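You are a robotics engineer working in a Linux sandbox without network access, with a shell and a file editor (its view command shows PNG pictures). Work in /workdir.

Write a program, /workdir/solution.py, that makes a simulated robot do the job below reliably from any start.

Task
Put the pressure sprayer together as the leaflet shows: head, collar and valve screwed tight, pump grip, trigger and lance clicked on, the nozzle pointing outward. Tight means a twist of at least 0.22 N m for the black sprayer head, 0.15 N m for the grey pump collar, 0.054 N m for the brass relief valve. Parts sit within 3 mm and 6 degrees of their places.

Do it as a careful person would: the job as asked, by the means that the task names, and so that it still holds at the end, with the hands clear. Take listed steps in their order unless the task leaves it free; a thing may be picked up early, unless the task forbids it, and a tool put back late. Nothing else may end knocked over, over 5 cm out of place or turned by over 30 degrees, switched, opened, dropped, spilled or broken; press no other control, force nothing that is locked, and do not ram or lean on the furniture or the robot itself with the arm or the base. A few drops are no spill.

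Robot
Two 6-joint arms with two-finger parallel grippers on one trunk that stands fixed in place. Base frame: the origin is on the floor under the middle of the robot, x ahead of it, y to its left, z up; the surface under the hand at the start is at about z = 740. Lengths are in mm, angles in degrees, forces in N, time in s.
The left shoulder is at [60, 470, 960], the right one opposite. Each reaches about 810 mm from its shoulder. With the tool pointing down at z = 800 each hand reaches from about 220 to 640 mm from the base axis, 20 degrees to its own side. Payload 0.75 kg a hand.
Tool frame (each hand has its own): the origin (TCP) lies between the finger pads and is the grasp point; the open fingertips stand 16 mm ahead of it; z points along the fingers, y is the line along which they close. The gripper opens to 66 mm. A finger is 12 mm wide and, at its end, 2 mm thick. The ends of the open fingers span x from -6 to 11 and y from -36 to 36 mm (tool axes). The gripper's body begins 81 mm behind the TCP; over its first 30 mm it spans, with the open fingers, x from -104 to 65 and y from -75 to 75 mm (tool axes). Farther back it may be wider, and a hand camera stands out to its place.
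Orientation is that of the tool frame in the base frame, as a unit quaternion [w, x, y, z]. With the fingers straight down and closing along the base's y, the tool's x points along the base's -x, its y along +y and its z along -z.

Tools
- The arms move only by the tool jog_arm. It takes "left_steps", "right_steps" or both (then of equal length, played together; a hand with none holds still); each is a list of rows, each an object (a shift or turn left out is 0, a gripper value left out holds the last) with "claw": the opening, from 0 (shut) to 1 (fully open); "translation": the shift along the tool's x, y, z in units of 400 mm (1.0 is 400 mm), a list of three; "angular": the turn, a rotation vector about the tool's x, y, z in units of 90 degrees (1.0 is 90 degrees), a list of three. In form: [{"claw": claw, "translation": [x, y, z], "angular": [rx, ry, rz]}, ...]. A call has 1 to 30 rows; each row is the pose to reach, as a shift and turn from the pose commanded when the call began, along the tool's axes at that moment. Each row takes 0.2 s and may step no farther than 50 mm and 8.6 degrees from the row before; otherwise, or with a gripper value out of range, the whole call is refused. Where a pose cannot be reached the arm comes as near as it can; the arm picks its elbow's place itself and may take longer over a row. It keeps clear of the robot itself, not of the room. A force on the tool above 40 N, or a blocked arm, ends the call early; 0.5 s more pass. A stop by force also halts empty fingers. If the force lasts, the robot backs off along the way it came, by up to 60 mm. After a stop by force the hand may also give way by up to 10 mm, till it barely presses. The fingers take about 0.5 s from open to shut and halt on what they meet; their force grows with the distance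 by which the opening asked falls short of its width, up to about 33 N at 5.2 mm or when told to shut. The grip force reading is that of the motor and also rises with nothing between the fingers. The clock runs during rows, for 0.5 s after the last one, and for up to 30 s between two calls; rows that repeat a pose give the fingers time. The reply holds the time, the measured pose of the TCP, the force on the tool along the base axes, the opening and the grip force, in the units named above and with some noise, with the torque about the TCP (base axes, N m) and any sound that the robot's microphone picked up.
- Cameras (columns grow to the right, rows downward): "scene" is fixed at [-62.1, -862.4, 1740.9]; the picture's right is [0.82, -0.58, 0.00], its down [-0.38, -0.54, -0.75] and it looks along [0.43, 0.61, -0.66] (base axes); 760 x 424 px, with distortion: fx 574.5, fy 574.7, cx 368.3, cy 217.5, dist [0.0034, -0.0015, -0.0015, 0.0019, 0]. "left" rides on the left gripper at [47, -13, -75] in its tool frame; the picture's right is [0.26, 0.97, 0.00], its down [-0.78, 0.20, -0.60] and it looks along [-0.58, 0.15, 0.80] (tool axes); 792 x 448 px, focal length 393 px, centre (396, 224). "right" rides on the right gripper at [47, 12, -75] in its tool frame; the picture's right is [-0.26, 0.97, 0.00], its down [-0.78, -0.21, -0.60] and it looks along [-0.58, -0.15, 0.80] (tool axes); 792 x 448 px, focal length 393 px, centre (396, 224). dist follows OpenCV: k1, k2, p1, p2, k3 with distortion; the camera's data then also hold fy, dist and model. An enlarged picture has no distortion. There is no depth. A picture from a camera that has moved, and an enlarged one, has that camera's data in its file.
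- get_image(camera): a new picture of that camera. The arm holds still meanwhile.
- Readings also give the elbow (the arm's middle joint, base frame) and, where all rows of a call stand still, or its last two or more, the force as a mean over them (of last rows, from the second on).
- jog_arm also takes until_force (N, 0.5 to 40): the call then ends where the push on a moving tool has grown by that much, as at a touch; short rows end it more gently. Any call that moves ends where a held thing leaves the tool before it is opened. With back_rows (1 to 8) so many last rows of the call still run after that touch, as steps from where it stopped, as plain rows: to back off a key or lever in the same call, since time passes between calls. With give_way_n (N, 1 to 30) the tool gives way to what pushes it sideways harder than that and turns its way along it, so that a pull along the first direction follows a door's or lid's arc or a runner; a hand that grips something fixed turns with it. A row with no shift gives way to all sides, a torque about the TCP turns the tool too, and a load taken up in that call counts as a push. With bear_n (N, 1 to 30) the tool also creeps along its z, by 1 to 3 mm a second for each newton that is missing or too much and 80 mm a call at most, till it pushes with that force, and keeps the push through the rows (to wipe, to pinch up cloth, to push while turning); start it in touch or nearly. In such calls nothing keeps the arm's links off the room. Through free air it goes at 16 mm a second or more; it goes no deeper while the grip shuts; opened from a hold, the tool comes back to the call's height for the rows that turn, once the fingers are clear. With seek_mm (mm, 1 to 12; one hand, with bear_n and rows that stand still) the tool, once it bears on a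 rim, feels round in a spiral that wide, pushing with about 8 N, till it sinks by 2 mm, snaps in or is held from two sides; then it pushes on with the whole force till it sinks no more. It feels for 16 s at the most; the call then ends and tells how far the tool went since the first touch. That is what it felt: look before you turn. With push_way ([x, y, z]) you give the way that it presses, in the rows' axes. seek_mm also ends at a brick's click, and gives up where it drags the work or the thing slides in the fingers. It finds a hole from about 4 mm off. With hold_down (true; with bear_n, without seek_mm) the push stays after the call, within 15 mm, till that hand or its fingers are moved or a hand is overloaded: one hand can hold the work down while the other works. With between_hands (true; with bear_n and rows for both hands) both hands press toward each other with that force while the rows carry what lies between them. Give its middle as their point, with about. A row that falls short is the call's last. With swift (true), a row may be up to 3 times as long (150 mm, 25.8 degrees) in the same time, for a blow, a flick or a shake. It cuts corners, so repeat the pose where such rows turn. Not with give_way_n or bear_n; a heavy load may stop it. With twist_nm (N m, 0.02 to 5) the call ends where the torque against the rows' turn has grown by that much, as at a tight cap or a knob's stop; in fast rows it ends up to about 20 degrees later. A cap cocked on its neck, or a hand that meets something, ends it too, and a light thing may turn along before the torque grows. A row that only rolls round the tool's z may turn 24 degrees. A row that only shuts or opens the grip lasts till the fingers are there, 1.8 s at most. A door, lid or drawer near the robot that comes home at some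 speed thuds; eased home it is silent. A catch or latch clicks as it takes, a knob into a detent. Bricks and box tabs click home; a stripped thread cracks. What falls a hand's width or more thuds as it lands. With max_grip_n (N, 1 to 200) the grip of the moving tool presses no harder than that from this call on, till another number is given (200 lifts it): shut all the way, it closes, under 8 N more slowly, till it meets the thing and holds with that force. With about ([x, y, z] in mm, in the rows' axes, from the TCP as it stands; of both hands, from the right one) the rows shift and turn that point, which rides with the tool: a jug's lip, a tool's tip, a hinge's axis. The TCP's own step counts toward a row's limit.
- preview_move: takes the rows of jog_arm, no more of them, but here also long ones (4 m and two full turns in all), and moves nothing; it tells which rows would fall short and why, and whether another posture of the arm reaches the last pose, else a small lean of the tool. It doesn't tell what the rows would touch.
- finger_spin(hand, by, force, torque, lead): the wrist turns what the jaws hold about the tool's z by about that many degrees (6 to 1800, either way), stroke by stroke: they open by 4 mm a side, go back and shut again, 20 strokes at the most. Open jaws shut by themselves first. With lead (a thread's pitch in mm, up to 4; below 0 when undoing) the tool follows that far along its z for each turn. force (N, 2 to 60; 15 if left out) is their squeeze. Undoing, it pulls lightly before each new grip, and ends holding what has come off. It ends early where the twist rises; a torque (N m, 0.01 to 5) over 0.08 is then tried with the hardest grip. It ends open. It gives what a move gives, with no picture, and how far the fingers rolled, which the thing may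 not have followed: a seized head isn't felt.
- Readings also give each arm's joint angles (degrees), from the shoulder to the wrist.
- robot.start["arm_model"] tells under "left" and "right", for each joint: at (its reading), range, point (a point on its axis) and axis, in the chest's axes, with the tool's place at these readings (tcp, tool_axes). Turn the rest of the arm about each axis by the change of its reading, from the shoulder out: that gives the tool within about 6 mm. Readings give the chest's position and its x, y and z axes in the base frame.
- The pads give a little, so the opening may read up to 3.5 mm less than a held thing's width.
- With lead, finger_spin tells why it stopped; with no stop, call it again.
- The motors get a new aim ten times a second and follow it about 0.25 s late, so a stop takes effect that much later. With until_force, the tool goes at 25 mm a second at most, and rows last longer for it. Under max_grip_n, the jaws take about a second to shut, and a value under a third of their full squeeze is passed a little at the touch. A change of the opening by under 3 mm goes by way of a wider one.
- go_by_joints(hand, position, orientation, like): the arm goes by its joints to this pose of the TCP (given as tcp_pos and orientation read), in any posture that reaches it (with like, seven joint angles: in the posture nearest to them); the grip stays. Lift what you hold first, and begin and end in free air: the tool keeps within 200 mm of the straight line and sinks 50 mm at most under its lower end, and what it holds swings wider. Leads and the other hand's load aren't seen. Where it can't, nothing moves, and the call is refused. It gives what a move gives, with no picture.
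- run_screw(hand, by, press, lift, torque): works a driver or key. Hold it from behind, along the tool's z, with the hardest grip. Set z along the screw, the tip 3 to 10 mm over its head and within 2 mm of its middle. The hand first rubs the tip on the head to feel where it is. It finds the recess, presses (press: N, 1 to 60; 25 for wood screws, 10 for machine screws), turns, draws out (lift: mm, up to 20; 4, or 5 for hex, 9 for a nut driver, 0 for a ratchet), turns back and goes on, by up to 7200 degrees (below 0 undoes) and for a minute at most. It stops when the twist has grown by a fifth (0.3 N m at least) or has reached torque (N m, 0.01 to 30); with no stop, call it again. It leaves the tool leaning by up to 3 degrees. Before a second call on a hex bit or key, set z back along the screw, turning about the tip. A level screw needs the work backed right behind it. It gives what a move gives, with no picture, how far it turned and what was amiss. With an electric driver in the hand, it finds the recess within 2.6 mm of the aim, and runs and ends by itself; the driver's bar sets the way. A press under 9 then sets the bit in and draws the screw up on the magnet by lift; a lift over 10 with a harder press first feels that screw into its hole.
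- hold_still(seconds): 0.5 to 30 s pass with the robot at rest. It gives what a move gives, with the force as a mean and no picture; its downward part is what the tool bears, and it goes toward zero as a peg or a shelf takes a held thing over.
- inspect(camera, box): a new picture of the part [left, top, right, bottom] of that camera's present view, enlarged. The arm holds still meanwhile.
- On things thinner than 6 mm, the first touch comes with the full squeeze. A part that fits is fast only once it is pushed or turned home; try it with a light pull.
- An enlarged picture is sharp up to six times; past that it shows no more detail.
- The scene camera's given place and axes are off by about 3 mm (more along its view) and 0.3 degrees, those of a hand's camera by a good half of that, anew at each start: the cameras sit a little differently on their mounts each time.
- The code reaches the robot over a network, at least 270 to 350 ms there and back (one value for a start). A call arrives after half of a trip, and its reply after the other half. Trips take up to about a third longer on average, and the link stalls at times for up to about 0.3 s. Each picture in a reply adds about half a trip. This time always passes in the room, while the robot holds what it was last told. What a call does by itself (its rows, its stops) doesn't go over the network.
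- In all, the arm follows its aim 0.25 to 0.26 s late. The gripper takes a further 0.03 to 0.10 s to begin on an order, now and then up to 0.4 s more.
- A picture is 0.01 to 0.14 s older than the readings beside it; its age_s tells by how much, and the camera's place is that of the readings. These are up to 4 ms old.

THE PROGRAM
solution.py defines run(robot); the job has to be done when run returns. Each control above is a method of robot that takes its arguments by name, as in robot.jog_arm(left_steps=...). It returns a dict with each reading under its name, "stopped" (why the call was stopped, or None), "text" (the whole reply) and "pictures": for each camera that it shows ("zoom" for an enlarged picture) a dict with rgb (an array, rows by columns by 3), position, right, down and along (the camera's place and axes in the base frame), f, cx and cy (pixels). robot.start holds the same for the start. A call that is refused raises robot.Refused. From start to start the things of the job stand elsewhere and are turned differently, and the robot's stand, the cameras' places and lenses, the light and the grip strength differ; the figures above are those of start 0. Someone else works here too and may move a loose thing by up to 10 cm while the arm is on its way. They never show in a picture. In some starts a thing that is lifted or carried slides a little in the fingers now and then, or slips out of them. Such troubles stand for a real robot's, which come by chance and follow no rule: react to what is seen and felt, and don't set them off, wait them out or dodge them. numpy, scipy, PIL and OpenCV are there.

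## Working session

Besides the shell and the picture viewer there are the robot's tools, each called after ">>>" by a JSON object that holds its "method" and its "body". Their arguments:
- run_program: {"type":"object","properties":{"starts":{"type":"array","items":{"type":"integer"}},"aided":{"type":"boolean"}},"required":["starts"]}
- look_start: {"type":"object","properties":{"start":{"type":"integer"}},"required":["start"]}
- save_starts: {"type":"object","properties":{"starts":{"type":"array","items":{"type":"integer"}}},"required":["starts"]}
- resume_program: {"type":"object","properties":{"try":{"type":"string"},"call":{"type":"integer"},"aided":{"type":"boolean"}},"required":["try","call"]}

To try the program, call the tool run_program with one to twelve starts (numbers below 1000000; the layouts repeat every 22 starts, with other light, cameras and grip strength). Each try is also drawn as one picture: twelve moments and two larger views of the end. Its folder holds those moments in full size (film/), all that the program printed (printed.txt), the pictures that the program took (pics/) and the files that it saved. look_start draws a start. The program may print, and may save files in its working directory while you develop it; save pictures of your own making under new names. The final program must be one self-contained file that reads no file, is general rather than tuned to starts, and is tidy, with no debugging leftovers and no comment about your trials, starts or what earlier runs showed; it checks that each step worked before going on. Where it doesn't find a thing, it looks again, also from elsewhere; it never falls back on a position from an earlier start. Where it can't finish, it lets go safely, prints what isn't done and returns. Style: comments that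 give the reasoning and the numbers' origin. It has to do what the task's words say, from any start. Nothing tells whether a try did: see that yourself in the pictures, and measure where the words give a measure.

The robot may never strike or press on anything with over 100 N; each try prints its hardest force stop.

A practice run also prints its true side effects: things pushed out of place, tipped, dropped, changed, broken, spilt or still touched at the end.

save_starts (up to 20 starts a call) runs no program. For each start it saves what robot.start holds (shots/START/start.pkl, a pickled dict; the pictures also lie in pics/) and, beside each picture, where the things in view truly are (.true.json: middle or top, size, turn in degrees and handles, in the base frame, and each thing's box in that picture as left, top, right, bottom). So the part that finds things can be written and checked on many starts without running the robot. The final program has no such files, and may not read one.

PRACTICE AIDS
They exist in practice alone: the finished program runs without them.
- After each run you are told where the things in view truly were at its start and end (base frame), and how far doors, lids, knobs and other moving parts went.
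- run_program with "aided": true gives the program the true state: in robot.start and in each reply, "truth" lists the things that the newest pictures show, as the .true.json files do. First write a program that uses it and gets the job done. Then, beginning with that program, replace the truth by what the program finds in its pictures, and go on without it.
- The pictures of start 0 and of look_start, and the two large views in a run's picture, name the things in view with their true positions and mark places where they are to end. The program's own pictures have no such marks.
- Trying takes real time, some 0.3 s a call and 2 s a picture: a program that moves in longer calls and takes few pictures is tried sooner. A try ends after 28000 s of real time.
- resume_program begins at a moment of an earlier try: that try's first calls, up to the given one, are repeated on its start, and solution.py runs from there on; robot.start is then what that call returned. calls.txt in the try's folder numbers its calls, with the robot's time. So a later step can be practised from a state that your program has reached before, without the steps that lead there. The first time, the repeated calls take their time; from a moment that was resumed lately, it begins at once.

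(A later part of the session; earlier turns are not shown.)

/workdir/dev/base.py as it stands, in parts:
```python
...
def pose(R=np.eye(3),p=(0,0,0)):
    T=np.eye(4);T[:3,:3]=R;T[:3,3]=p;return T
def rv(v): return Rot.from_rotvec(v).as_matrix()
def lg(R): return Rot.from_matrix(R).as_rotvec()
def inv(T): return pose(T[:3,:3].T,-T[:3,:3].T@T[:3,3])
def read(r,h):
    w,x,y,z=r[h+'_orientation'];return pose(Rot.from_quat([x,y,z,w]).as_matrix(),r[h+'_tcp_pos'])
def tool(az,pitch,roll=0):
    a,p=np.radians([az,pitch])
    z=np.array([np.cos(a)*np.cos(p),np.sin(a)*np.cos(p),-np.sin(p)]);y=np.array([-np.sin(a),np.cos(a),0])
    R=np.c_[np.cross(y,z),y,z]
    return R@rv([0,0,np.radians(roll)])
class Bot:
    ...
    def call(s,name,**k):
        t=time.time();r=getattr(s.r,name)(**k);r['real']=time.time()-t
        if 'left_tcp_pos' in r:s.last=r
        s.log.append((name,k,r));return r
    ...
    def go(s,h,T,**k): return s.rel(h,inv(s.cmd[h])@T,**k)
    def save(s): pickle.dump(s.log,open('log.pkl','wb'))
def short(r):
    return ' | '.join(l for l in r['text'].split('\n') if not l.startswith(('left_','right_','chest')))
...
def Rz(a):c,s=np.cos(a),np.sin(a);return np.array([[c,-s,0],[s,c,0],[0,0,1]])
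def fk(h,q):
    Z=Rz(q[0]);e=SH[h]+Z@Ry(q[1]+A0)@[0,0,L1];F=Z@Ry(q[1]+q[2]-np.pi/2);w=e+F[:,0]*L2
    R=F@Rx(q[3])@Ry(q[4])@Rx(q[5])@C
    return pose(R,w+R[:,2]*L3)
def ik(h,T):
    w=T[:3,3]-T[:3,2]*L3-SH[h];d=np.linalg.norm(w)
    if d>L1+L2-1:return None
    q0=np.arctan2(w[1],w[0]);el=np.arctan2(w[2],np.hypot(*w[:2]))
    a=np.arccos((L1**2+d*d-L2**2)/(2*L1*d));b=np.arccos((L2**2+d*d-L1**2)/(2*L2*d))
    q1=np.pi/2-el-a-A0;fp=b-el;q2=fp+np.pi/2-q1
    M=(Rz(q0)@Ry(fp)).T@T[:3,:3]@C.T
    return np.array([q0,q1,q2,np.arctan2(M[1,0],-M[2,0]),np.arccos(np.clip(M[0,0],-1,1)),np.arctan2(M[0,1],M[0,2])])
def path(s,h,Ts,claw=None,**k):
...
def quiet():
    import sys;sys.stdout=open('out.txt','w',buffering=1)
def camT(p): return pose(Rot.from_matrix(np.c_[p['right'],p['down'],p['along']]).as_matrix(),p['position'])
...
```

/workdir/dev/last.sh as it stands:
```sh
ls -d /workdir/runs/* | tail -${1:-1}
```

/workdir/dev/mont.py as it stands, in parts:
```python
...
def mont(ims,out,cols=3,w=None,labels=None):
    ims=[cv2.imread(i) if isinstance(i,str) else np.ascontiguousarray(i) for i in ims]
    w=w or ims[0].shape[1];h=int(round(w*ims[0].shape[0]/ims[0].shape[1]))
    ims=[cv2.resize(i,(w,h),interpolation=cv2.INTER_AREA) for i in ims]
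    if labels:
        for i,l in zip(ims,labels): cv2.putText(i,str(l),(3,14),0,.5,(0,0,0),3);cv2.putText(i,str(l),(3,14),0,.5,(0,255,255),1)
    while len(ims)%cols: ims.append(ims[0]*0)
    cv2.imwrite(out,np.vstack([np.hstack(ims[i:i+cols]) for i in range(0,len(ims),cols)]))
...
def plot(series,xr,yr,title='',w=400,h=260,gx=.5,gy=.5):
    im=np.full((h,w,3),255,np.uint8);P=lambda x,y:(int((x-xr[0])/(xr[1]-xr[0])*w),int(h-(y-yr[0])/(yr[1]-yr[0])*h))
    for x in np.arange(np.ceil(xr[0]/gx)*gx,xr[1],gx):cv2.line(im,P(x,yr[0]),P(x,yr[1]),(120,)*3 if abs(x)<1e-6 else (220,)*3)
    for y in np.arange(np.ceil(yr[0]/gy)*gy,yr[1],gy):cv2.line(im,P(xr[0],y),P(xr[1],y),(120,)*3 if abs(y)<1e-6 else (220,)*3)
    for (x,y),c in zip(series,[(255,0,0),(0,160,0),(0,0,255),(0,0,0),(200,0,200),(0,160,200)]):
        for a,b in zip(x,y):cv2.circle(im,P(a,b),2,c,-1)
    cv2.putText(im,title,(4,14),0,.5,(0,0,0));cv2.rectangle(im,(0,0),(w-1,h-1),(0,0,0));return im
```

View /workdir/v/m.png

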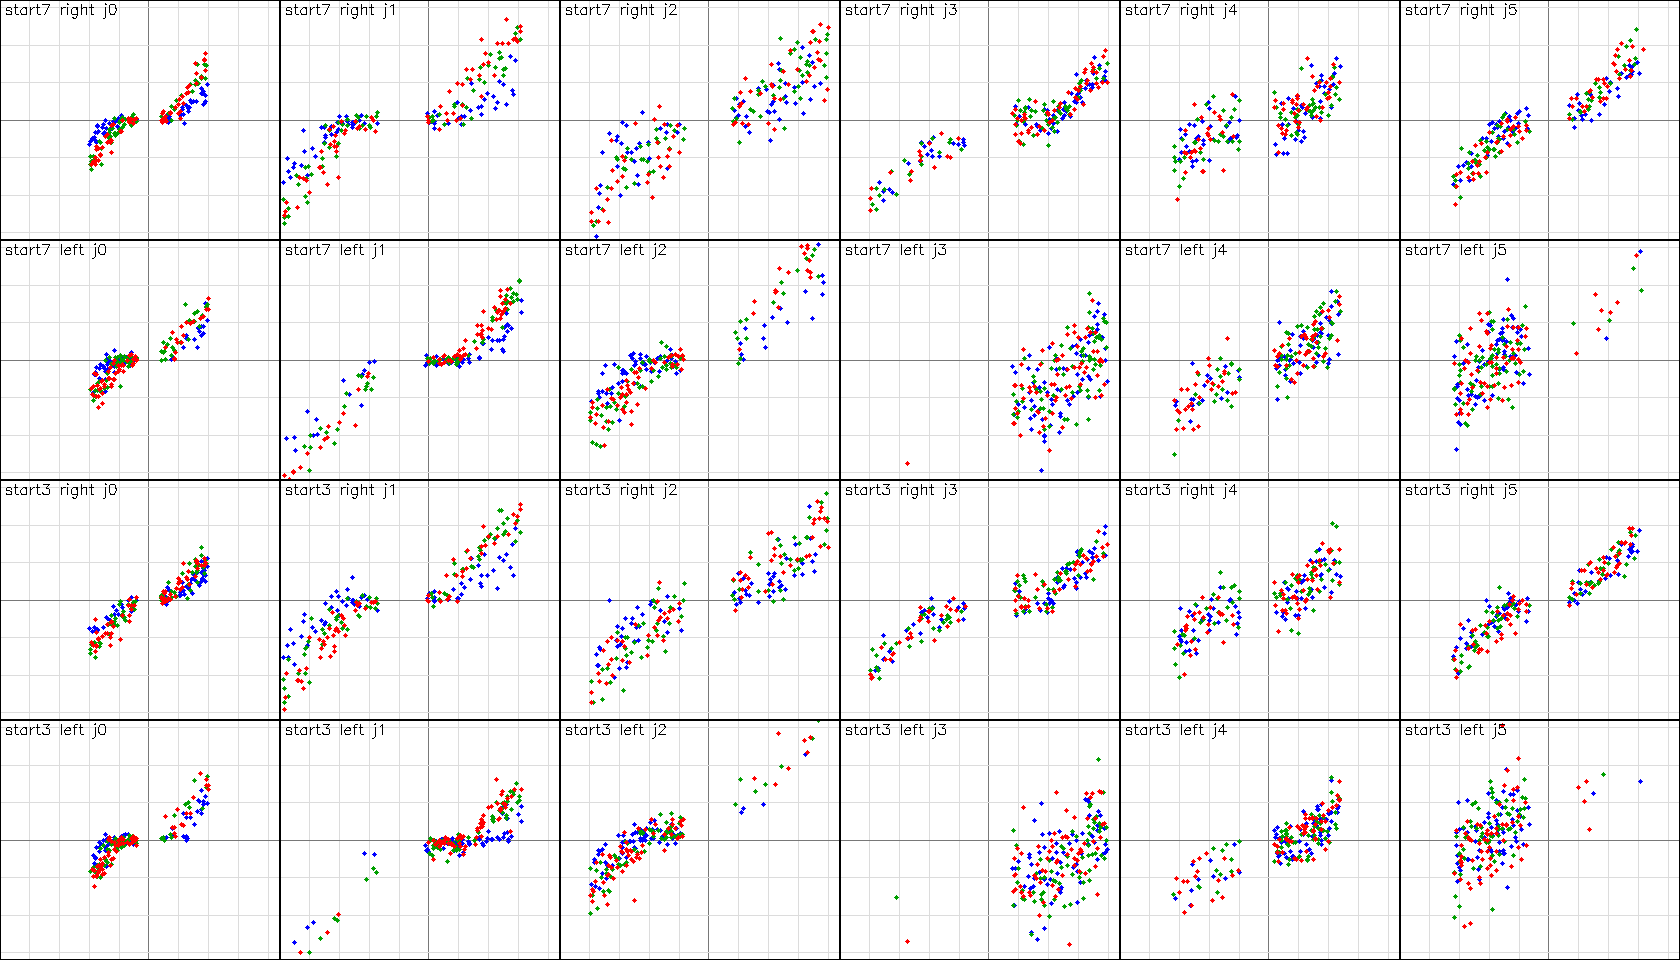

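```bash
cd /workdir; cat >> dev/base.py <<'E'
def jac(h,q):
    T=fk(h,q);J=[]
    for d in np.eye(6)*1e-5:
        U=fk(h,q+d);J.append(np.r_[U[:3,3]-T[:3,3],lg(U[:3,:3]@T[:3,:3].T)]/1e-5)
    return np.array(J).T
def tau(r,h): return jac(h,ik(h,read(r,h))).T@np.r_[np.array(r[h+'_force'])/1000,r[h+'_moment']]
E
cat > dev/a3.py <<'E'
from base import *
from mont import *
ims=[]
for run in ['runs/008_start7','runs/008_start3']:
  L=pickle.load(open(run+'/log.pkl','rb'))
  for h in('right','left'):
   for mode in ('cmd','meas'):
    D=[];c=read(L[0][2],h)
    for (_,_,r0),(n,k,r) in zip(L,L[1:]):
        if h+'_steps' in k:
            row=k[h+'_steps'][-1];R=c[:3,:3] if mode=='cmd' else read(r0,h)[:3,:3]
            c=pose(rv(R@row['angular']*np.pi/2)@c[:3,:3],c[:3,3]+R@row['translation']*400)
        if 'ex' in r and r['ex'][0]==h:
            q=ik(h,read(r,h));D.append(np.r_[np.degrees(ik(h,c)-q),tau(r,h),np.degrees(q)])
            if short(r).count('|')>1 and mode=='cmd':print(short(r))
    D=np.array(D)
    print(run,h,mode,[round(np.corrcoef(D[:,j],D[:,6+j])[0,1],2).item() for j in range(6)],D[-1,12:]-D[0,12:])
    if run[-1]=='7':
      for j in range(6):ims.append(plot([(D[a:a+50,j],-D[a:a+50,6+j]/[4,4,2,.5,.5,.2][j]) for a in(0,50,100,150)],(-2,2),(-1.6,1.6),f'{mode} {h} j{j}',280,200))
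mont(ims,'v/m.png',6)
E
./py dev/a3.py
```

```text
runs/008_start7 right cmd [-0.22, -0.18, -0.61, -0.31, -0.42, -0.76] [ 2.07  0.08 -1.3  -1.29 -0.53 -0.69]
runs/008_start7 right meas [-0.22, 0.03, -0.63, -0.31, -0.37, -0.75] [ 2.07  0.08 -1.3  -1.29 -0.53 -0.69]
runs/008_start7 left cmd [-0.32, -0.55, -0.78, -0.3, -0.16, 0.05] [  0.79  -0.5   -2.09 -46.29   1.17  -1.43]
runs/008_start7 left meas [-0.39, -0.45, -0.64, -0.18, -0.18, -0.1] [  0.79  -0.5   -2.09 -46.29   1.17  -1.43]
runs/008_start3 right cmd [-0.38, -0.08, -0.7, -0.29, -0.45, -0.75] [ 0.84  0.35 -1.4  -1.44 -0.6  -1.9 ]
runs/008_start3 right meas [-0.37, -0.02, -0.63, -0.29, -0.44, -0.74] [ 0.84  0.35 -1.4  -1.44 -0.6  -1.9 ]
runs/008_start3 left cmd [-0.45, -0.51, -0.67, -0.34, -0.23, -0.02] [ -0.16  -0.58   0.61 -50.96  -1.5   16.43]
runs/008_start3 left meas [-0.54, -0.48, -0.61, -0.42, -0.17, 0.01] [ -0.16  -0.58   0.61 -50.96  -1.5   16.43]
```

View /workdir/v/m.png

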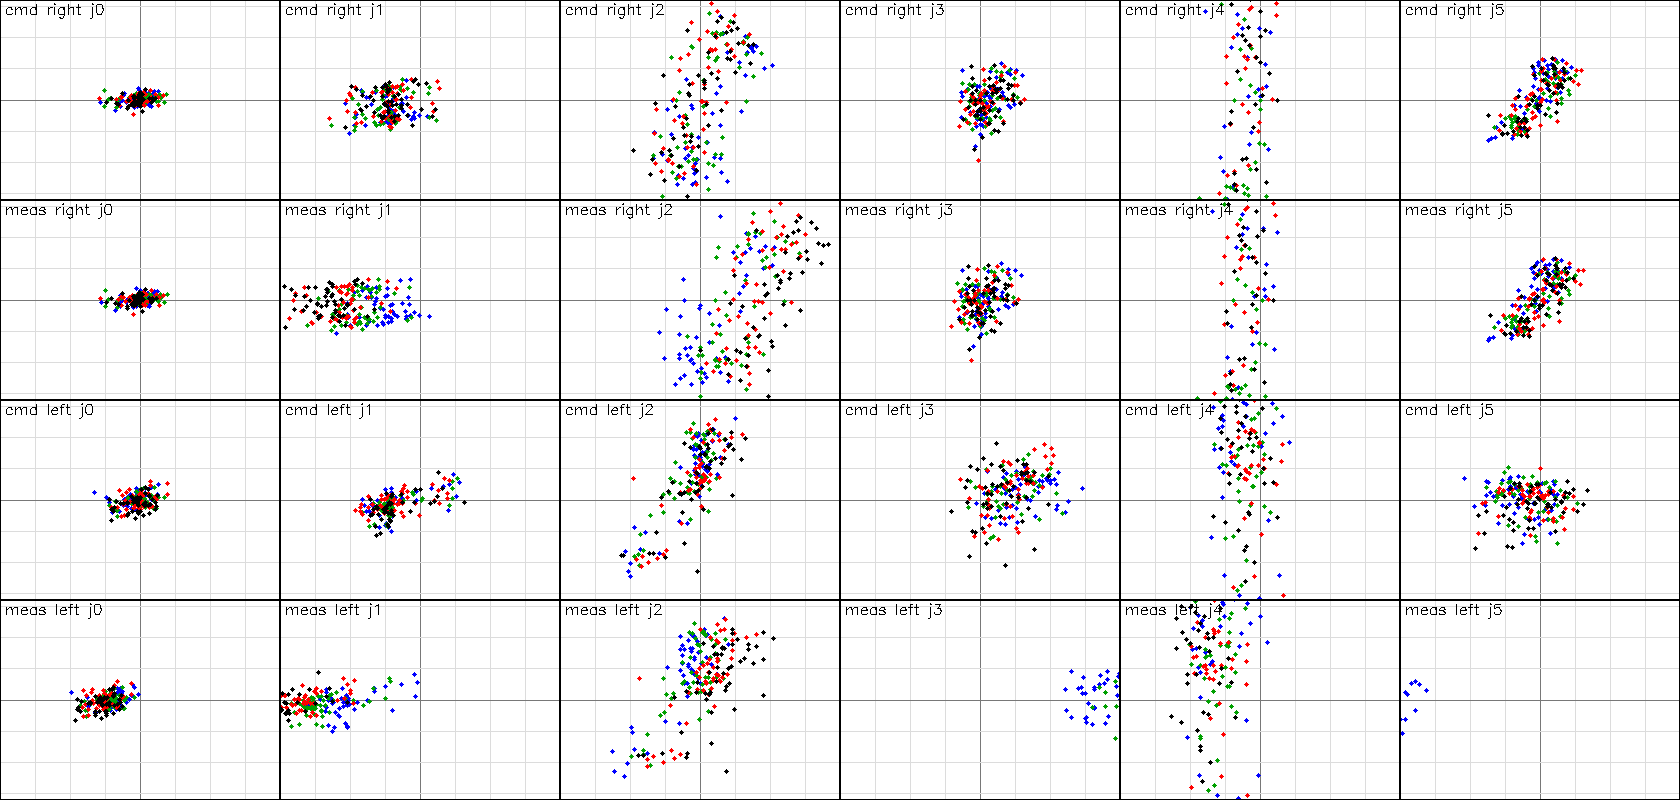

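```bash
cd /workdir; cat > solution.py <<'E'
import sys; sys.path.insert(0,'/workdir/dev')
from base import *
def run(robot):
    quiet();b=Bot(robot)
    b.go('left',pose(tool(0,90),[330,480,1060]))
    h='right';P,R=([300,-20,950],tool(60,90)) if robot.start['left_tcp_pos'][0]<300 else ([330,-20,950],tool(59,45))
    T=pose(R,P);b.go(h,T);q=ik(h,T)
    for j,st,n in ((0,.1,8),(1,.15,10),(2,.15,10),(3,.1,8),(4,.1,8)):
        for d in [1]*n+[-1]*2*n+[1]*2*n+[-1]*n:
            q[j]+=np.radians(st*d);r=b.path(h,[fk(h,q)]);r['ex']=(j,q.copy())
    b.save()
E
cat > dev/a3.py <<'E'
from base import *
from mont import *
ims=[]
for run in sorted(glob.glob('runs/*'))[-2:]:
    L=pickle.load(open(run+'/log.pkl','rb'));h='right'
    for j in range(5):
        R=[r for n,k,r in L if 'ex' in r and r['ex'][0]==j];q0=R[-1]['ex'][1];J=jac(h,q0)[:3,j];n=np.linalg.norm(J)
        x=np.array([(r['ex'][1][j]-q0[j])*n for r in R]);P=np.array([r[h+'_tcp_pos'] for r in R]);P-=P.mean(0);y=P@J/n;o=np.linalg.norm(P-np.outer(y,J/n),axis=1)
        ims.append(plot([(x,y),(x,o)],(-15,15) if j in(1,2) else (-8,8),(-8,8)if j in(1,2) else (-5,5),f'{run[-6:]} j{j}',420,330,1,1))
mont(ims,'v/m.png',4)
E
```

```text
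(no output)
```

>>> {"method": "run_program", "body": {"starts": [7,3], "aided": true}}

```text
start 7: the program ran to its end; ended at 269 s after 266 calls; force stops 0; side effects: none; picture: runs/009_start7/film.png
truly, at the start (base frame, mm): teal sprayer flask middle [456.0, 69.0, 824.0], turned 70.0 degrees; white strainer tube middle [431.0, 409.0, 797.0], turned 111.0 degrees; red neck seal middle [452.0, 260.0, 759.0], turned -88.0 degrees; brass pump barrel middle [534.0, 430.0, 808.0], turned 94.0 degrees; piston rod middle [462.0, -100.0, 820.0], turned -88.0 degrees; black sprayer head middle [628.0, 132.0, 780.0], turned 178.0 degrees; grey pump collar middle [429.0, -40.0, 758.0], turned -92.0 degrees; yellow pump grip middle [672.0, -76.0, 764.0], turned -59.0 degrees; brass relief valve middle [609.0, -241.0, 761.0], turned 179.0 degrees; red thumb trigger middle [617.0, -110.0, 760.0], turned -43.0 degrees; brass spray lance middle [577.0, -292.0, 789.0], turned -88.0 degrees; sprayer kit board middle [548.0, 32.0, 776.0], turned -88.0 degrees
truly, at the end (base frame, mm): teal sprayer flask middle [456.0, 69.0, 824.0], turned 70.0 degrees; white strainer tube middle [431.0, 409.0, 797.0], turned 111.0 degrees; red neck seal middle [452.0, 260.0, 759.0], turned -88.0 degrees; brass pump barrel middle [534.0, 430.0, 808.0], turned 94.0 degrees; piston rod middle [462.0, -100.0, 820.0], turned -88.0 degrees; black sprayer head middle [628.0, 132.0, 780.0], turned 178.0 degrees; grey pump collar middle [429.0, -40.0, 758.0], turned -92.0 degrees; yellow pump grip middle [672.0, -76.0, 764.0], turned -59.0 degrees; brass relief valve middle [609.0, -241.0, 761.0], turned 179.0 degrees; red thumb trigger middle [617.0, -110.0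, 760.0], turned -43.0 degrees; brass spray lance middle [577.0, -292.0, 789.0], turned -88.0 degrees; sprayer kit board middle [548.0, 32.0, 776.0], turned -88.0 degrees

start 3: the program ran to its end; ended at 273 s after 266 calls; force stops 0; side effects: none; picture: runs/009_start3/film.png
truly, at the start (base frame, mm): teal sprayer flask middle [575.0, -30.0, 824.0], turned -136.0 degrees; white strainer tube middle [679.0, 234.0, 797.0], turned 151.0 degrees; red neck seal middle [470.0, 170.0, 759.0], turned -90.0 degrees; brass pump barrel middle [539.0, 304.0, 808.0], turned 132.0 degrees; piston rod middle [470.0, -190.0, 820.0], turned -90.0 degrees; black sprayer head middle [575.0, 126.0, 780.0], turned -4.0 degrees; grey pump collar middle [417.0, -103.0, 758.0], turned 29.0 degrees; yellow pump grip middle [492.0, -332.0, 764.0], turned -9.0 degrees; brass relief valve middle [667.0, -135.0, 761.0], turned -141.0 degrees; red thumb trigger middle [574.0, -463.0, 760.0], turned -177.0 degrees; brass spray lance middle [580.0, -385.0, 789.0], turned -90.0 degrees; sprayer kit board middle [560.0, -60.0, 776.0], turned -90.0 degrees
truly, at the end (base frame, mm): teal sprayer flask middle [575.0, -30.0, 824.0], turned -136.0 degrees; white strainer tube middle [679.0, 234.0, 797.0], turned 151.0 degrees; red neck seal middle [470.0, 170.0, 759.0], turned -90.0 degrees; brass pump barrel middle [539.0, 304.0, 808.0], turned 132.0 degrees; piston rod middle [470.0, -190.0, 820.0], turned -90.0 degrees; black sprayer head middle [575.0, 126.0, 780.0], turned -4.0 degrees; grey pump collar middle [417.0, -103.0, 758.0], turned 29.0 degrees; yellow pump grip middle [492.0, -332.0, 764.0], turned -9.0 degrees; brass relief valve middle [667.0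, -135.0, 761.0], turned -141.0 degrees; red thumb trigger middle [574.0, -463.0, 760.0], turned -177.0 degrees; brass spray lance middle [580.0, -385.0, 789.0], turned -90.0 degrees; sprayer kit board middle [560.0, -60.0, 776.0], turned -90.0 degrees
```

```bash
cd /workdir; ./py dev/a3.py
```

```text
(no output)
```

View /workdir/v/m.png

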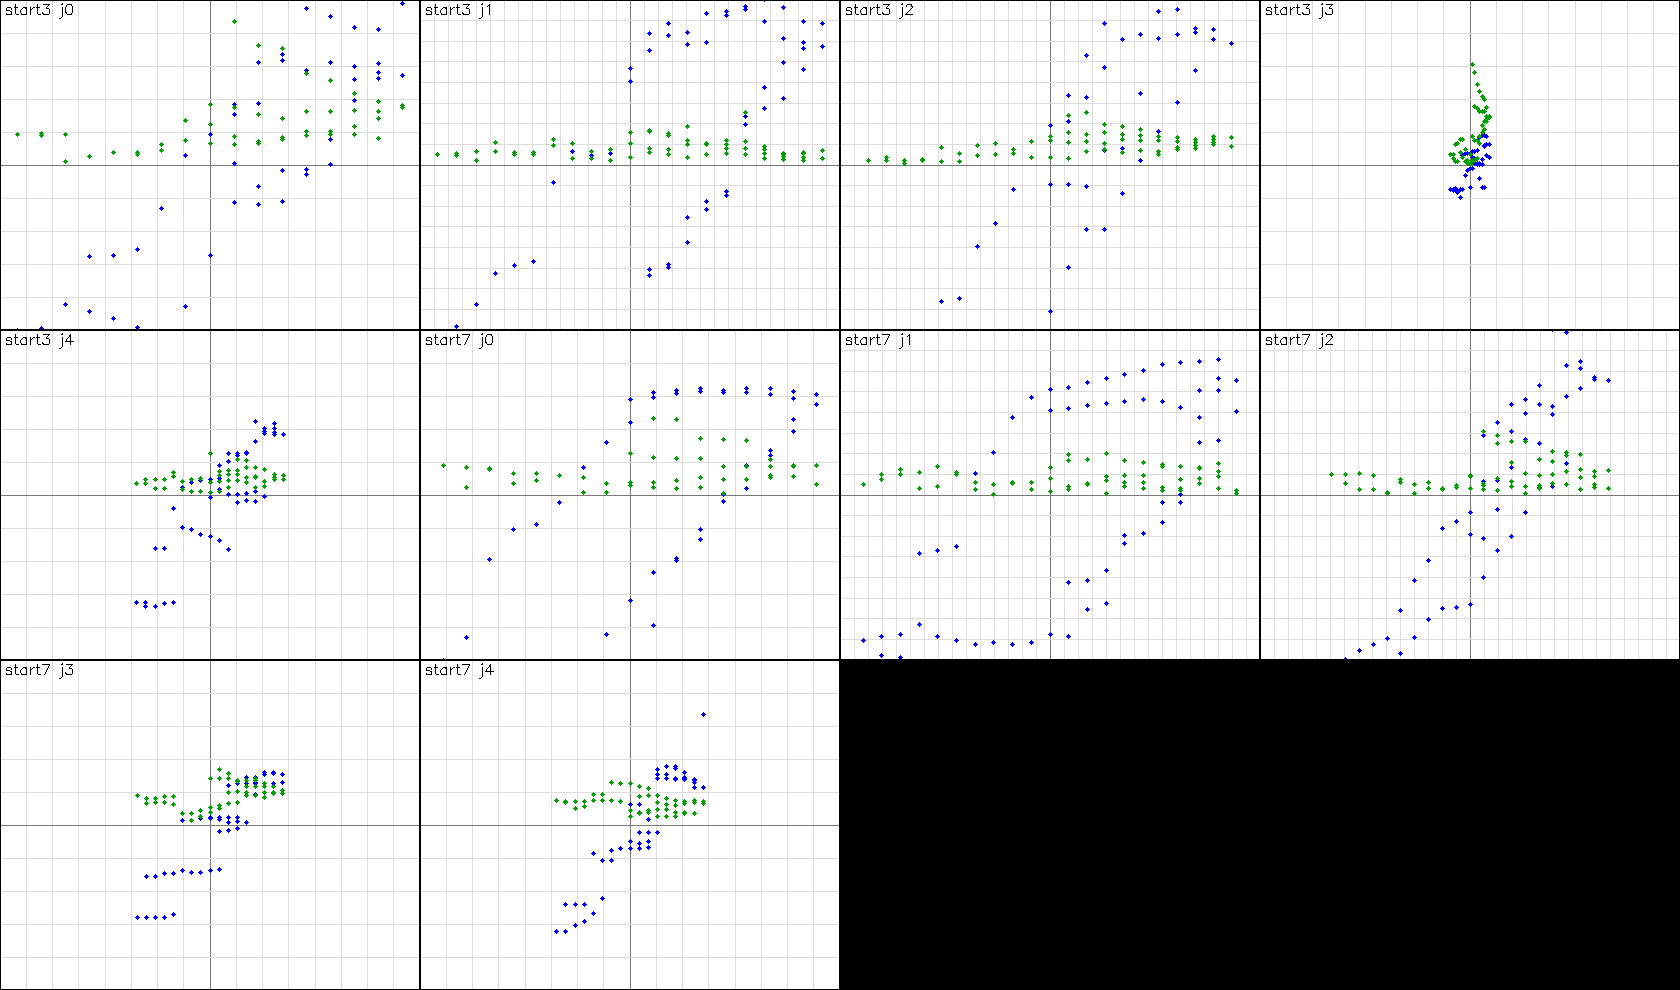

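```bash
cd /workdir; cat > dev/a3.py <<'E'
from base import *
L=pickle.load(open('runs/009_start7/log.pkl','rb'));h='right'
for j in (3,4):
    R=[r for n,k,r in L if 'ex' in r and r['ex'][0]==j];q0=R[-1]['ex'][1];P0=np.array(R[0][h+'_tcp_pos'])
    for r in R[4:40]: print(j,'%.2f'%np.degrees(r['ex'][1][j]),((r[h+'_tcp_pos']-P0)@Rz(q0[0])).round(1),*np.array(r[h+'_joint angles'])[[0,1,3,4,5]],(r[h+'_force']@Rz(q0[0])).round())
E
./py dev/a3.py
```

```text
3 0.50 [0.6 1.4 0.2] 62.0 33.3 63.1 0.2 84.3 [4. 0. 0.]
3 0.60 [0.6 1.4 0.3] 62.0 33.3 63.1 0.2 84.3 [3. 0. 0.]
3 0.70 [0.6 1.4 0.4] 62.0 33.3 63.1 0.2 84.3 [ 1. -1. -1.]
3 0.80 [0.7 1.5 0.5] 62.0 33.3 63.1 0.2 84.3 [ 1. -1. -1.]
3 0.70 [0.8 1.5 0.6] 62.0 33.3 63.1 0.2 84.3 [ 2.  0. -0.]
3 0.60 [0.8 1.5 0.6] 62.0 33.3 63.1 0.2 84.3 [ 3. -1. -1.]
3 0.50 [0.9 1.5 0.7] 62.0 33.2 63.1 0.2 84.3 [ 2.  0. -1.]
3 0.40 [0.8 1.5 0.7] 62.0 33.2 63.1 0.2 84.2 [-1.  0. -1.]
3 0.30 [0.8 1.5 0.9] 62.0 33.2 63.1 0.2 84.2 [ 0.  0. -1.]
3 0.20 [0.9 1.4 1. ] 62.0 33.2 63.0 0.2 84.2 [ 7. -0.  1.]
3 0.10 [0.3 0.4 1.1] 62.0 33.2 63.0 -0.2 84.4 [-1. -0. -1.]
3 -0.00 [0.3 0.4 1.1] 62.0 33.2 63.0 -0.2 84.4 [-2. -0. -0.]
3 -0.10 [0.3 0.4 1.2] 62.0 33.2 63.0 -0.2 84.4 [-2.  1. -1.]
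3 -0.20 [0.4 0.3 1.3] 62.0 33.2 63.0 -0.2 84.4 [-1. -0. -2.]
3 -0.30 [0.4 0.3 1.3] 62.0 33.2 63.0 -0.2 84.4 [-1.  0.  0.]
3 -0.40 [-0.2 -1.3  1.4] 62.0 33.2 63.0 -0.6 84.6 [-6.  0. -2.]
3 -0.50 [-0.2 -1.3  1.5] 62.0 33.2 63.0 -0.6 84.6 [-1. -0. -1.]
3 -0.60 [-0.2 -1.3  1.6] 62.0 33.2 63.0 -0.6 84.6 [-2. -0. -1.]
3 -0.70 [-0.2 -1.3  1.6] 62.0 33.2 63.0 -0.6 84.6 [-1. -1. -0.]
3 -0.80 [ 1.5 -2.6  1.6] 62.0 33.2 63.0 -1.0 84.2 [ 6. -0.  2.]
3 -0.70 [ 1.3 -2.6  1.6] 62.0 33.2 63.0 -1.0 84.2 [ 1. -1. -1.]
3 -0.60 [ 1.3 -2.6  1.7] 62.0 33.2 63.0 -1.0 84.2 [ 1. -0. -1.]
3 -0.50 [ 1.3 -2.6  1.7] 62.0 33.2 63.0 -1.0 84.2 [ 2. -1.  0.]
3 -0.40 [ 1.2 -2.5  1.7] 62.0 33.2 63.0 -1.0 84.2 [ 2. -0.  0.]
3 -0.30 [ 1.  -1.2  1.6] 62.0 33.2 63.0 -0.6 84.3 [ 0. -0. -0.]
3 -0.20 [ 0.7 -1.2  1.7] 62.0 33.2 63.0 -0.6 84.4 [-5.  0. -1.]
3 -0.10 [ 0.7 -1.2  1.8] 62.0 33.2 62.9 -0.5 84.4 [-4. -0. -2.]
3 -0.00 [ 0.7 -1.2  1.9] 62.0 33.2 62.9 -0.5 84.4 [-3.  1. -1.]
3 0.10 [ 0.8 -1.1  2. ] 62.0 33.2 62.9 -0.5 84.4 [-3. -0. -1.]
3 0.20 [-0.1  0.3  2.2] 62.0 33.2 62.9 -0.1 84.7 [-6.  0. -1.]
3 0.30 [-0.1  0.3  2.3] 62.0 33.2 62.9 -0.1 84.7 [-5.  0. -2.]
3 0.40 [0.1 0.3 2.4] 62.0 33.2 62.8 -0.1 84.7 [-6.  1. -2.]
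3 0.50 [-0.   1.1  2.8] 62.0 33.2 62.8 0.1 84.8 [-3. -0. -0.]
3 0.60 [0.6 1.8 2.4] 62.0 33.2 62.8 0.3 84.6 [-1. -0.  0.]
3 0.70 [0.6 1.8 2.5] 62.0 33.2 62.8 0.3 84.6 [ 0.  0. -1.]
3 0.80 [0.7 1.7 2.5] 62.0 33.2 62.8 0.3 84.6 [-0. -1. -1.]
4 84.52 [-2.  -0.1  0.4] 62.0 33.2 62.7 0.0 85.2 [-7.  0. -2.]
4 84.62 [-1.8 -0.2  0.4] 62.0 33.2 62.7 0.0 85.2 [-0.  0. -1.]
4 84.72 [-1.4 -0.2  0.4] 62.0 33.2 62.7 0.0 85.0 [5. 1. 1.]
4 84.82 [-1.4 -0.2  0.3] 62.0 33.2 62.7 0.0 85.0 [6. 0. 1.]
4 84.72 [-1.6 -0.2  0.2] 62.0 33.2 62.7 0.0 85.1 [-0.  1. -1.]
4 84.62 [-1.7 -0.2  0.3] 62.0 33.2 62.7 0.0 85.1 [0. 0. 0.]
4 84.52 [-2.  -0.3  0.3] 62.0 33.2 62.7 0.0 85.2 [-6. -1. -1.]
4 84.42 [-2.  -0.3  0.4] 62.0 33.2 62.7 0.0 85.2 [-5.  0. -2.]
4 84.32 [-1.9 -0.2  0.4] 62.0 33.2 62.7 0.0 85.2 [-4. -0. -1.]
4 84.22 [-0.4 -1.1  0.4] 62.0 33.2 62.7 -0.4 84.8 [-1.  1. -0.]
4 84.12 [-0.9 -1.1  0.4] 62.0 33.2 62.6 -0.4 84.9 [-3. -1. -1.]
4 84.02 [-0.9 -1.1  0.5] 62.0 33.2 62.6 -0.4 84.9 [-3. -1. -2.]
4 83.92 [ 0.5 -1.3  0.7] 62.0 33.2 62.6 -0.4 84.5 [ 2. -0.  0.]
4 83.82 [ 0.8 -1.4  0.7] 62.0 33.2 62.6 -0.4 84.4 [-0.  1. -0.]
4 83.72 [ 0.8 -1.4  0.7] 62.0 33.2 62.6 -0.4 84.4 [-1.  0.  0.]
4 83.62 [ 0.6 -1.4  0.7] 62.0 33.2 62.6 -0.4 84.5 [-5.  0. -1.]
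4 83.52 [ 2.2 -1.3  0.7] 62.0 33.2 62.6 -0.4 84.1 [ 2. -0.  1.]
4 83.42 [ 2.2 -1.3  0.7] 62.0 33.2 62.6 -0.4 84.0 [1. 0. 0.]
4 83.32 [ 2.2 -1.3  0.7] 62.0 33.2 62.6 -0.4 84.0 [2. 0. 1.]
4 83.22 [ 3.  -1.4  0.7] 62.0 33.2 62.6 -0.4 83.9 [6. 0. 2.]
4 83.32 [ 3.  -1.4  0.6] 62.0 33.2 62.6 -0.4 83.8 [ 6. -0.  2.]
4 83.42 [ 2.8 -1.2 -0.2] 62.0 33.2 62.8 -0.4 83.7 [ 8. -0.  2.]
4 83.52 [ 2.7 -1.2 -0.3] 62.0 33.2 62.8 -0.4 83.7 [6. 0. 2.]
4 83.62 [ 2.4 -1.2 -0.7] 62.0 33.2 62.9 -0.4 83.7 [ 8. -1.  2.]
4 83.72 [ 2.  -1.2 -0.7] 62.0 33.2 62.9 -0.4 83.7 [ 7. -0.  2.]
4 83.82 [ 0.5 -1.4 -1. ] 62.0 33.2 62.9 -0.3 84.2 [1. 1. 0.]
4 83.92 [ 0.5 -1.3 -1. ] 62.0 33.2 62.9 -0.3 84.2 [ 1. -1. -0.]
4 84.02 [ 0.5 -1.3 -1. ] 62.0 33.2 62.9 -0.3 84.2 [ 1. -0.  0.]
4 84.12 [ 0.5 -1.3 -0.9] 62.0 33.2 62.9 -0.3 84.2 [ 1.  1. -1.]
4 84.22 [ 0.4 -1.2 -0.9] 62.0 33.2 62.9 -0.3 84.3 [ 1. -0. -0.]
4 84.32 [-1.8 -0.9 -0.3] 62.0 33.2 62.8 -0.3 85.0 [-6. -0. -1.]
4 84.42 [-1.8 -0.9 -0.3] 62.0 33.2 62.8 -0.3 85.0 [-2. -1. -1.]
4 84.52 [-1.6 -1.  -0.2] 62.0 33.2 62.8 -0.3 85.0 [-1.  0. -0.]
4 84.62 [-1.6 -1.  -0.2] 62.0 33.2 62.8 -0.3 85.0 [-2.  0. -1.]
4 84.72 [-1.5 -0.9 -0.2] 62.0 33.2 62.8 -0.3 84.9 [ 4. -1.  2.]
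4 84.82 [-3.6 -0.9  0.8] 62.0 33.2 62.7 -0.3 85.6 [-10.   2.  -2.]
```

```bash
cd /workdir; cat > solution.py <<'E'
import sys; sys.path.insert(0,'/workdir/dev')
from base import *
def run(robot):
    quiet();b=Bot(robot)
    b.go('left',pose(tool(0,90),[330,480,1060]))
    h='right';P,R=([300,-20,950],tool(60,90))
    T=pose(R,P);b.go(h,T);q=ik(h,T);q0=q.copy()
    def st(t,r):print(t,((np.array(r[h+'_tcp_pos'])-P)@Rz(q0[0])).round(1),*np.array(r[h+'_joint angles'])[[0,1,3,4,5]],(r[h+'_force']@Rz(q0[0])).round(),(r[h+'_moment']@Rz(q0[0])).round(1))
    for i in range(6):st('hold',b.call('hold_still',seconds=.5))
    for i in range(8):st('zero',b.path(h,[T]))
    for i in range(10):q[3]+=np.radians(.1);st('away',b.path(h,[fk(h,q+np.radians([0,0,0,0,0,3])),fk(h,q)]))
    for i in range(10):q[3]+=np.radians(.1);st('dith',b.path(h,[fk(h,q+np.radians([0,0,0,1,1,0])*a) for a in (.8,-.8,.5,-.5,0)]))
    for i in range(8):q[4]+=np.radians(.1);st('dith4',b.path(h,[fk(h,q+np.radians([0,0,0,1,1,0])*a) for a in (.8,-.8,.5,-.5,0)]))
    b.save()
E
```

```text
(no output)
```

>>> {"method": "run_program", "body": {"starts": [7], "aided": true}}

```text
start 7: the program ran to its end; ended at 66 s after 44 calls; force stops 0; side effects: none; picture: runs/010_start7/film.png
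truly, at the start (base frame, mm): teal sprayer flask middle [456.0, 69.0, 824.0], turned 70.0 degrees; white strainer tube middle [431.0, 409.0, 797.0], turned 111.0 degrees; red neck seal middle [452.0, 260.0, 759.0], turned -88.0 degrees; brass pump barrel middle [534.0, 430.0, 808.0], turned 94.0 degrees; piston rod middle [462.0, -100.0, 820.0], turned -88.0 degrees; black sprayer head middle [628.0, 132.0, 780.0], turned 178.0 degrees; grey pump collar middle [429.0, -40.0, 758.0], turned -92.0 degrees; yellow pump grip middle [672.0, -76.0, 764.0], turned -59.0 degrees; brass relief valve middle [609.0, -241.0, 761.0], turned 179.0 degrees; red thumb trigger middle [617.0, -110.0, 760.0], turned -43.0 degrees; brass spray lance middle [577.0, -292.0, 789.0], turned -88.0 degrees; sprayer kit board middle [548.0, 32.0, 776.0], turned -88.0 degrees
truly, at the end (base frame, mm): teal sprayer flask middle [456.0, 69.0, 824.0], turned 70.0 degrees; white strainer tube middle [431.0, 409.0, 797.0], turned 111.0 degrees; red neck seal middle [452.0, 260.0, 759.0], turned -88.0 degrees; brass pump barrel middle [534.0, 430.0, 808.0], turned 94.0 degrees; piston rod middle [462.0, -100.0, 820.0], turned -88.0 degrees; black sprayer head middle [628.0, 132.0, 780.0], turned 178.0 degrees; grey pump collar middle [429.0, -40.0, 758.0], turned -92.0 degrees; yellow pump grip middle [672.0, -76.0, 764.0], turned -59.0 degrees; brass relief valve middle [609.0, -241.0, 761.0], turned 179.0 degrees; red thumb trigger middle [617.0, -110.0, 760.0], turned -43.0 degrees; brass spray lance middle [577.0, -292.0, 789.0], turned -88.0 degrees; sprayer kit board middle [548.0, 32.0, 776.0], turned -88.0 degrees
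```

```bash
cd /workdir; cat $(dev/last.sh)/out.txt
```

```text
hold [-0.9 -4.   0. ] 61.6 32.6 63.2 -0.3 84.5 [-11.  -1.  -2.] [-0.  -0.1 -0.1]
hold [-0.7 -3.9  0.1] 61.6 32.7 63.2 -0.3 84.5 [-11.  -0.  -2.] [-0.  -0.1 -0.1]
hold [-0.6 -3.7  0.2] 61.6 32.7 63.1 -0.2 84.5 [-10.   0.  -2.] [ 0.  -0.1 -0. ]
hold [-0.5 -3.7  0.2] 61.6 32.7 63.1 -0.2 84.5 [-9.  0. -1.] [-0.  -0.  -0.1]
hold [-0.3 -3.5  0.1] 61.6 32.7 63.1 -0.2 84.5 [-9.  0. -2.] [-0.  -0.1 -0.1]
hold [-0.2 -3.4  0.1] 61.6 32.7 63.0 -0.2 84.5 [-8. -0. -1.] [-0.  -0.1 -0.1]
zero [-0.1 -3.4  0.1] 61.7 32.7 63.0 -0.2 84.5 [-8. -0. -2.] [-0.  -0.1 -0.1]
zero [-0.  -3.3  0.1] 61.7 32.7 63.0 -0.2 84.5 [-7.  1. -2.] [-0. -0. -0.]
zero [ 0.  -3.3  0.1] 61.7 32.8 63.0 -0.2 84.5 [-5. -1. -0.] [-0.  -0.1 -0.1]
zero [ 0.1 -3.1  0.1] 61.7 32.8 63.0 -0.2 84.5 [-6. -0. -1.] [-0.  -0.1 -0.1]
zero [ 0.3 -3.   0.2] 61.7 32.8 62.9 -0.2 84.5 [-6. -0. -1.] [-0.  -0.  -0.1]
zero [ 0.3 -3.   0.2] 61.7 32.8 62.9 -0.2 84.5 [-6. -0. -1.] [-0.  -0.1 -0.1]
zero [ 0.3 -3.   0.2] 61.7 32.8 62.9 -0.2 84.5 [-7.  0. -1.] [-0. -0. -0.]
zero [ 0.4 -2.9  0.2] 61.7 32.8 62.9 -0.2 84.5 [-5. -1. -1.] [-0.  -0.  -0.1]
away [ 1.2 -2.7  0. ] 61.7 32.8 62.9 -0.2 84.3 [3. 0. 2.] [-0.   0.  -0.1]
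away [ 0.3 -2.8  0.1] 61.7 32.8 62.9 -0.2 84.5 [-5.  0.  0.] [-0.  -0.1 -0.1]
away [ 0.5 -1.9 -0.9] 61.7 32.8 63.1 0.0 84.3 [ 4. -0.  2.] [-0.   0.1 -0.1]
away [ 0.2 -1.8 -1.2] 61.7 32.8 63.2 0.0 84.3 [0. 0. 1.] [-0.   0.1 -0.1]
away [-0.3 -0.9 -1.5] 61.8 32.8 63.2 0.3 84.3 [-6. -0. -1.] [ 0.  -0.1 -0. ]
away [-0.1 -0.7 -1.5] 61.8 32.9 63.2 0.2 84.3 [-3.  0.  0.] [-0.1  0.  -0. ]
away [ 0.  -0.7 -1.5] 61.8 32.9 63.2 0.2 84.3 [-2. -0. -0.] [-0.   0.1 -0.1]
away [ 0.   0.4 -1.7] 61.8 32.9 63.2 0.5 84.3 [-6.  1. -0.] [ 0.  -0.1 -0.1]
away [ 0.1  0.4 -1.6] 61.8 32.9 63.2 0.5 84.4 [-3. -1.  0.] [-0.  0. -0.]
away [ 0.1  0.5 -1.6] 61.8 32.9 63.1 0.5 84.4 [-3. -0. -1.] [-0.   0.  -0.1]
dith [-0.3  1.4 -1.2] 61.8 32.9 63.1 0.7 84.5 [-5.  0. -2.] [ 0.1  0.  -0. ]
dith [ 0.8  1.8 -1.3] 61.8 32.9 63.1 0.8 84.2 [-4. -0. -1.] [ 0.  -0.1  0.1]
dith [ 0.4  2.  -1.2] 61.8 32.9 63.0 0.9 84.3 [-5.  0. -0.] [0.  0.1 0.1]
dith [ 1.2  2.7 -0.6] 61.8 32.9 62.9 1.0 84.3 [2. 1. 1.] [0.1 0.1 0. ]
dith [ 1.3  3.5 -0.7] 61.8 32.9 62.9 1.2 84.2 [-3. -1. -1.] [-0.1 -0.1 -0. ]
dith [ 0.9  3.6 -0.7] 61.8 32.9 62.9 1.2 84.3 [ 2. -0.  1.] [-0.   0.1 -0. ]
dith [ 1.2  3.8 -0.8] 61.8 32.9 62.9 1.3 84.3 [-4. -1. -1.] [-0.  -0.1  0. ]
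dith [ 1.1  4.  -0.8] 61.8 32.9 62.9 1.4 84.3 [-5. -0. -1.] [-0.1  0.1  0. ]
dith [ 1.4  4.8 -1. ] 61.9 32.9 62.9 1.5 84.2 [5. 0. 2.] [-0.1  0.1 -0. ]
dith [ 0.9  5.3 -0.8] 61.9 32.9 62.9 1.7 84.3 [ 1.  1. -0.] [0. 0. 0.]
dith4 [-0.1  5.4 -0.8] 61.9 32.9 62.9 1.8 84.6 [-4. -1. -1.] [0. 0. 0.]
dith4 [ 0.6  5.2 -1. ] 61.9 32.9 63.0 1.7 84.3 [ 0. -0.  0.] [ 0.  -0.1  0. ]
dith4 [ 0.3  5.2 -0.9] 61.9 33.0 62.9 1.7 84.5 [5. 0. 2.] [0.1 0.1 0. ]
dith4 [-1.5  5.9 -1. ] 61.9 32.9 62.9 1.8 85.0 [-10.   1.  -2.] [ 0.  -0.1 -0. ]
dith4 [-0.2  5.5 -0.9] 61.9 33.0 62.9 1.8 84.7 [ 0.  0. -0.] [ 0.  -0.1 -0. ]
dith4 [ 0.3  5.2 -1.6] 61.9 33.0 63.0 1.7 84.5 [5. 0. 1.] [ 0.  -0.1 -0. ]
dith4 [-2.3  5.4 -1. ] 61.9 33.0 62.9 1.7 85.3 [-10.   0.  -2.] [-0.  -0.1  0. ]
dith4 [-1.4  5.6 -1. ] 61.9 33.0 62.9 1.7 85.0 [ 2. -1.  1.] [-0. -0.  0.]
```

```bash
cd /workdir
cat > dev/a1.py <<'E'
from base import *
from scipy.optimize import least_squares
for run in ['runs/007_start7','runs/007_start3']:
  L=pickle.load(open(run+'/log.pkl','rb'))
  for h in('left','right'):
    sg=np.array([-1,1,1,-1,1,-1]) if h=='left' else 1
    last=None;D=[]
    for n,k,r in L:
        if 'left_tcp_pos' in r:last=r
        if n=='get_image' and k['camera']==h:D.append((read(last,h),camT(r['pictures'][h]),fk(h,np.radians(np.array(last[h+'_joint angles'])[[0,1,3,4,5,6]]*sg)),last['chest position']))
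    # tcp position from the camera's own pose
    for k in (0,2):
        m=np.array([(inv(d[1])@d[k])[:3,3] for d in D]);print(h,k,m.mean(0),m.std(0),end=' ')
        A=np.vstack([np.c_[d[1][:3,:3],np.eye(3)] for d in D]);b=np.concatenate([d[k][:3,3]-d[1][:3,3] for d in D]);x=np.linalg.lstsq(A,b)[0];print(x,(A@x-b).reshape(-1,3).std(0))
    print(np.array([d[3] for d in D])[:6].tolist())
    o='left' if h=='right' else 'right'
    print(np.array([r[o+'_tcp_pos'] for n,k,r in L if h+'_steps' in k])[4:24:3].tolist())
E
./py dev/a1.py
```

```text
left 0 [ 0.48 -7.05 89.63] [0.31 0.26 0.37] [-0.07 -5.93 89.57 -0.47  0.73 -0.98] [0.22 0.2  0.26]
left 2 [ 0.4  -6.97 89.91] [0.3  0.39 0.47] [-0.17 -5.75 89.39 -0.17  0.61 -1.35] [0.33 0.26 0.4 ]
[[0.1, 0.2, 960.0], [0.1, 0.2, 960.0], [0.1, 0.2, 960.0], [0.1, 0.2, 960.0], [0.1, 0.2, 960.0], [0.1, 0.2, 960.0]]
[[330.3, -477.4, 1058.2], [330.1, -477.7, 1057.9], [329.9, -477.8, 1058.0], [329.7, -478.0, 1058.1], [329.6, -478.1, 1058.3], [329.4, -478.1, 1058.4], [329.4, -478.1, 1058.5]]
right 0 [ 0.12 -6.54 89.27] [0.43 0.26 0.33] [ 0.01 -5.71 89.66 -0.9   0.26 -0.4 ] [0.21 0.23 0.28]
right 2 [ 0.31 -6.52 89.47] [0.39 0.43 0.48] [-0.37 -5.68 89.53 -0.53  0.84 -0.6 ] [0.25 0.29 0.48]
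[[0.1, 0.2, 960.0], [0.1, 0.2, 960.0], [0.1, 0.2, 960.0], [0.1, 0.2, 960.0], [0.1, 0.2, 960.0], [0.1, 0.2, 960.0]]
[[328.9, 478.5, 1056.1], [328.9, 478.7, 1056.1], [328.8, 478.8, 1055.9], [328.8, 478.9, 1055.9], [328.8, 479.0, 1055.8], [328.9, 479.0, 1055.8], [328.9, 479.0, 1055.7]]
left 0 [-0.41 -6.8  89.93] [0.19 0.2  0.29] [-0.17 -5.96 89.67 -0.43 -0.17 -0.82] [0.17 0.19 0.16]
left 2 [-0.58 -6.69 90.11] [0.32 0.36 0.4 ] [ 0.08 -5.97 89.38 -0.15 -0.77 -1.01] [0.27 0.3  0.29]
[[0.0, -0.1, 959.9], [0.0, -0.1, 959.9], [0.0, -0.1, 959.9], [0.0, -0.1, 959.9], [0.0, -0.1, 959.9], [0.0, -0.1, 959.9]]
[[328.6, -479.2, 1060.7], [327.9, -479.6, 1060.4], [327.6, -479.7, 1060.3], [327.3, -479.7, 1060.4], [327.2, -479.8, 1060.4], [327.1, -479.8, 1060.5], [327.0, -479.8, 1060.6]]
right 0 [-0.66 -6.03 89.6 ] [0.18 0.33 0.47] [ 0.08 -5.84 89.75 -0.38 -0.76 -0.09] [0.11 0.16 0.46]
right 2 [-0.47 -6.03 89.8 ] [0.26 0.45 0.52] [ 0.04 -5.74 89.41  0.05 -0.53 -0.51] [0.16 0.31 0.61]
[[0.0, -0.1, 959.9], [0.0, -0.1, 959.9], [0.0, -0.1, 959.9], [0.0, -0.1, 959.9], [0.0, -0.1, 959.9], [0.0, -0.1, 959.9]]
[[327.8, 478.6, 1057.0], [327.8, 478.8, 1057.3], [327.9, 478.8, 1057.5], [328.0, 479.1, 1057.4], [328.0, 479.1, 1057.5], [328.0, 479.2, 1057.5], [328.0, 479.2, 1057.6]]
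```

```bash
cd /workdir; cat > dev/a1.py <<'E'
from base import *
from mont import *
from scipy.optimize import least_squares
np.set_printoptions(precision=3)
for run in ['runs/007_start7','runs/007_start3']:
  L=pickle.load(open(run+'/log.pkl','rb'))
  for h in('left','right'):
    sg=np.array([-1,1,1,-1,1,-1]) if h=='left' else 1
    last=None;D=[]
    for n,k,r in L:
        if 'left_tcp_pos' in r:last=r
        if n=='get_image' and k['camera']==h:D.append((read(last,h)[:3,:3],camT(r['pictures'][h])[:3,:3]))
    N=D[0][0].T@D[0][1]
    s=least_squares(lambda x:np.ravel([lg(rv(x[:3])@a@N@rv(x[3:])@b.T) for a,b in D]),np.zeros(6));print(h,np.degrees(s.x[:3]),np.degrees(s.fun.std()),(N@rv(s.x[3:])).T.ravel())
ims=[]
for s in range(22):
    d=pickle.load(open(f'shots/{s}/start.pkl','rb'));im=d['pictures']['left']['rgb'][:,:,::-1]
    ims.append(cv2.resize(np.hstack([im[85:125,250:290],im[150:190,510:550]]),None,fx=3,fy=3,interpolation=0))
mont(ims[:12],'v/m.png',6)
E
./py dev/a1.py
```

```text
left [ 0.026 -0.15   0.057] 0.0489344753163004 [ 0.255  0.967  0.    -0.776  0.205 -0.596 -0.576  0.152  0.803]
right [ 0.046 -0.168 -0.098] 0.06526140018371036 [-0.254  0.967 -0.    -0.777 -0.204 -0.596 -0.576 -0.151  0.803]
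left [-0.037 -0.034  0.068] 0.05206833954666369 [ 0.255  0.967 -0.    -0.776  0.205 -0.596 -0.576  0.152  0.803]
right [-0.038  0.013  0.016] 0.06873087593407053 [-0.256  0.967 -0.    -0.776 -0.206 -0.596 -0.576 -0.153  0.803]
```

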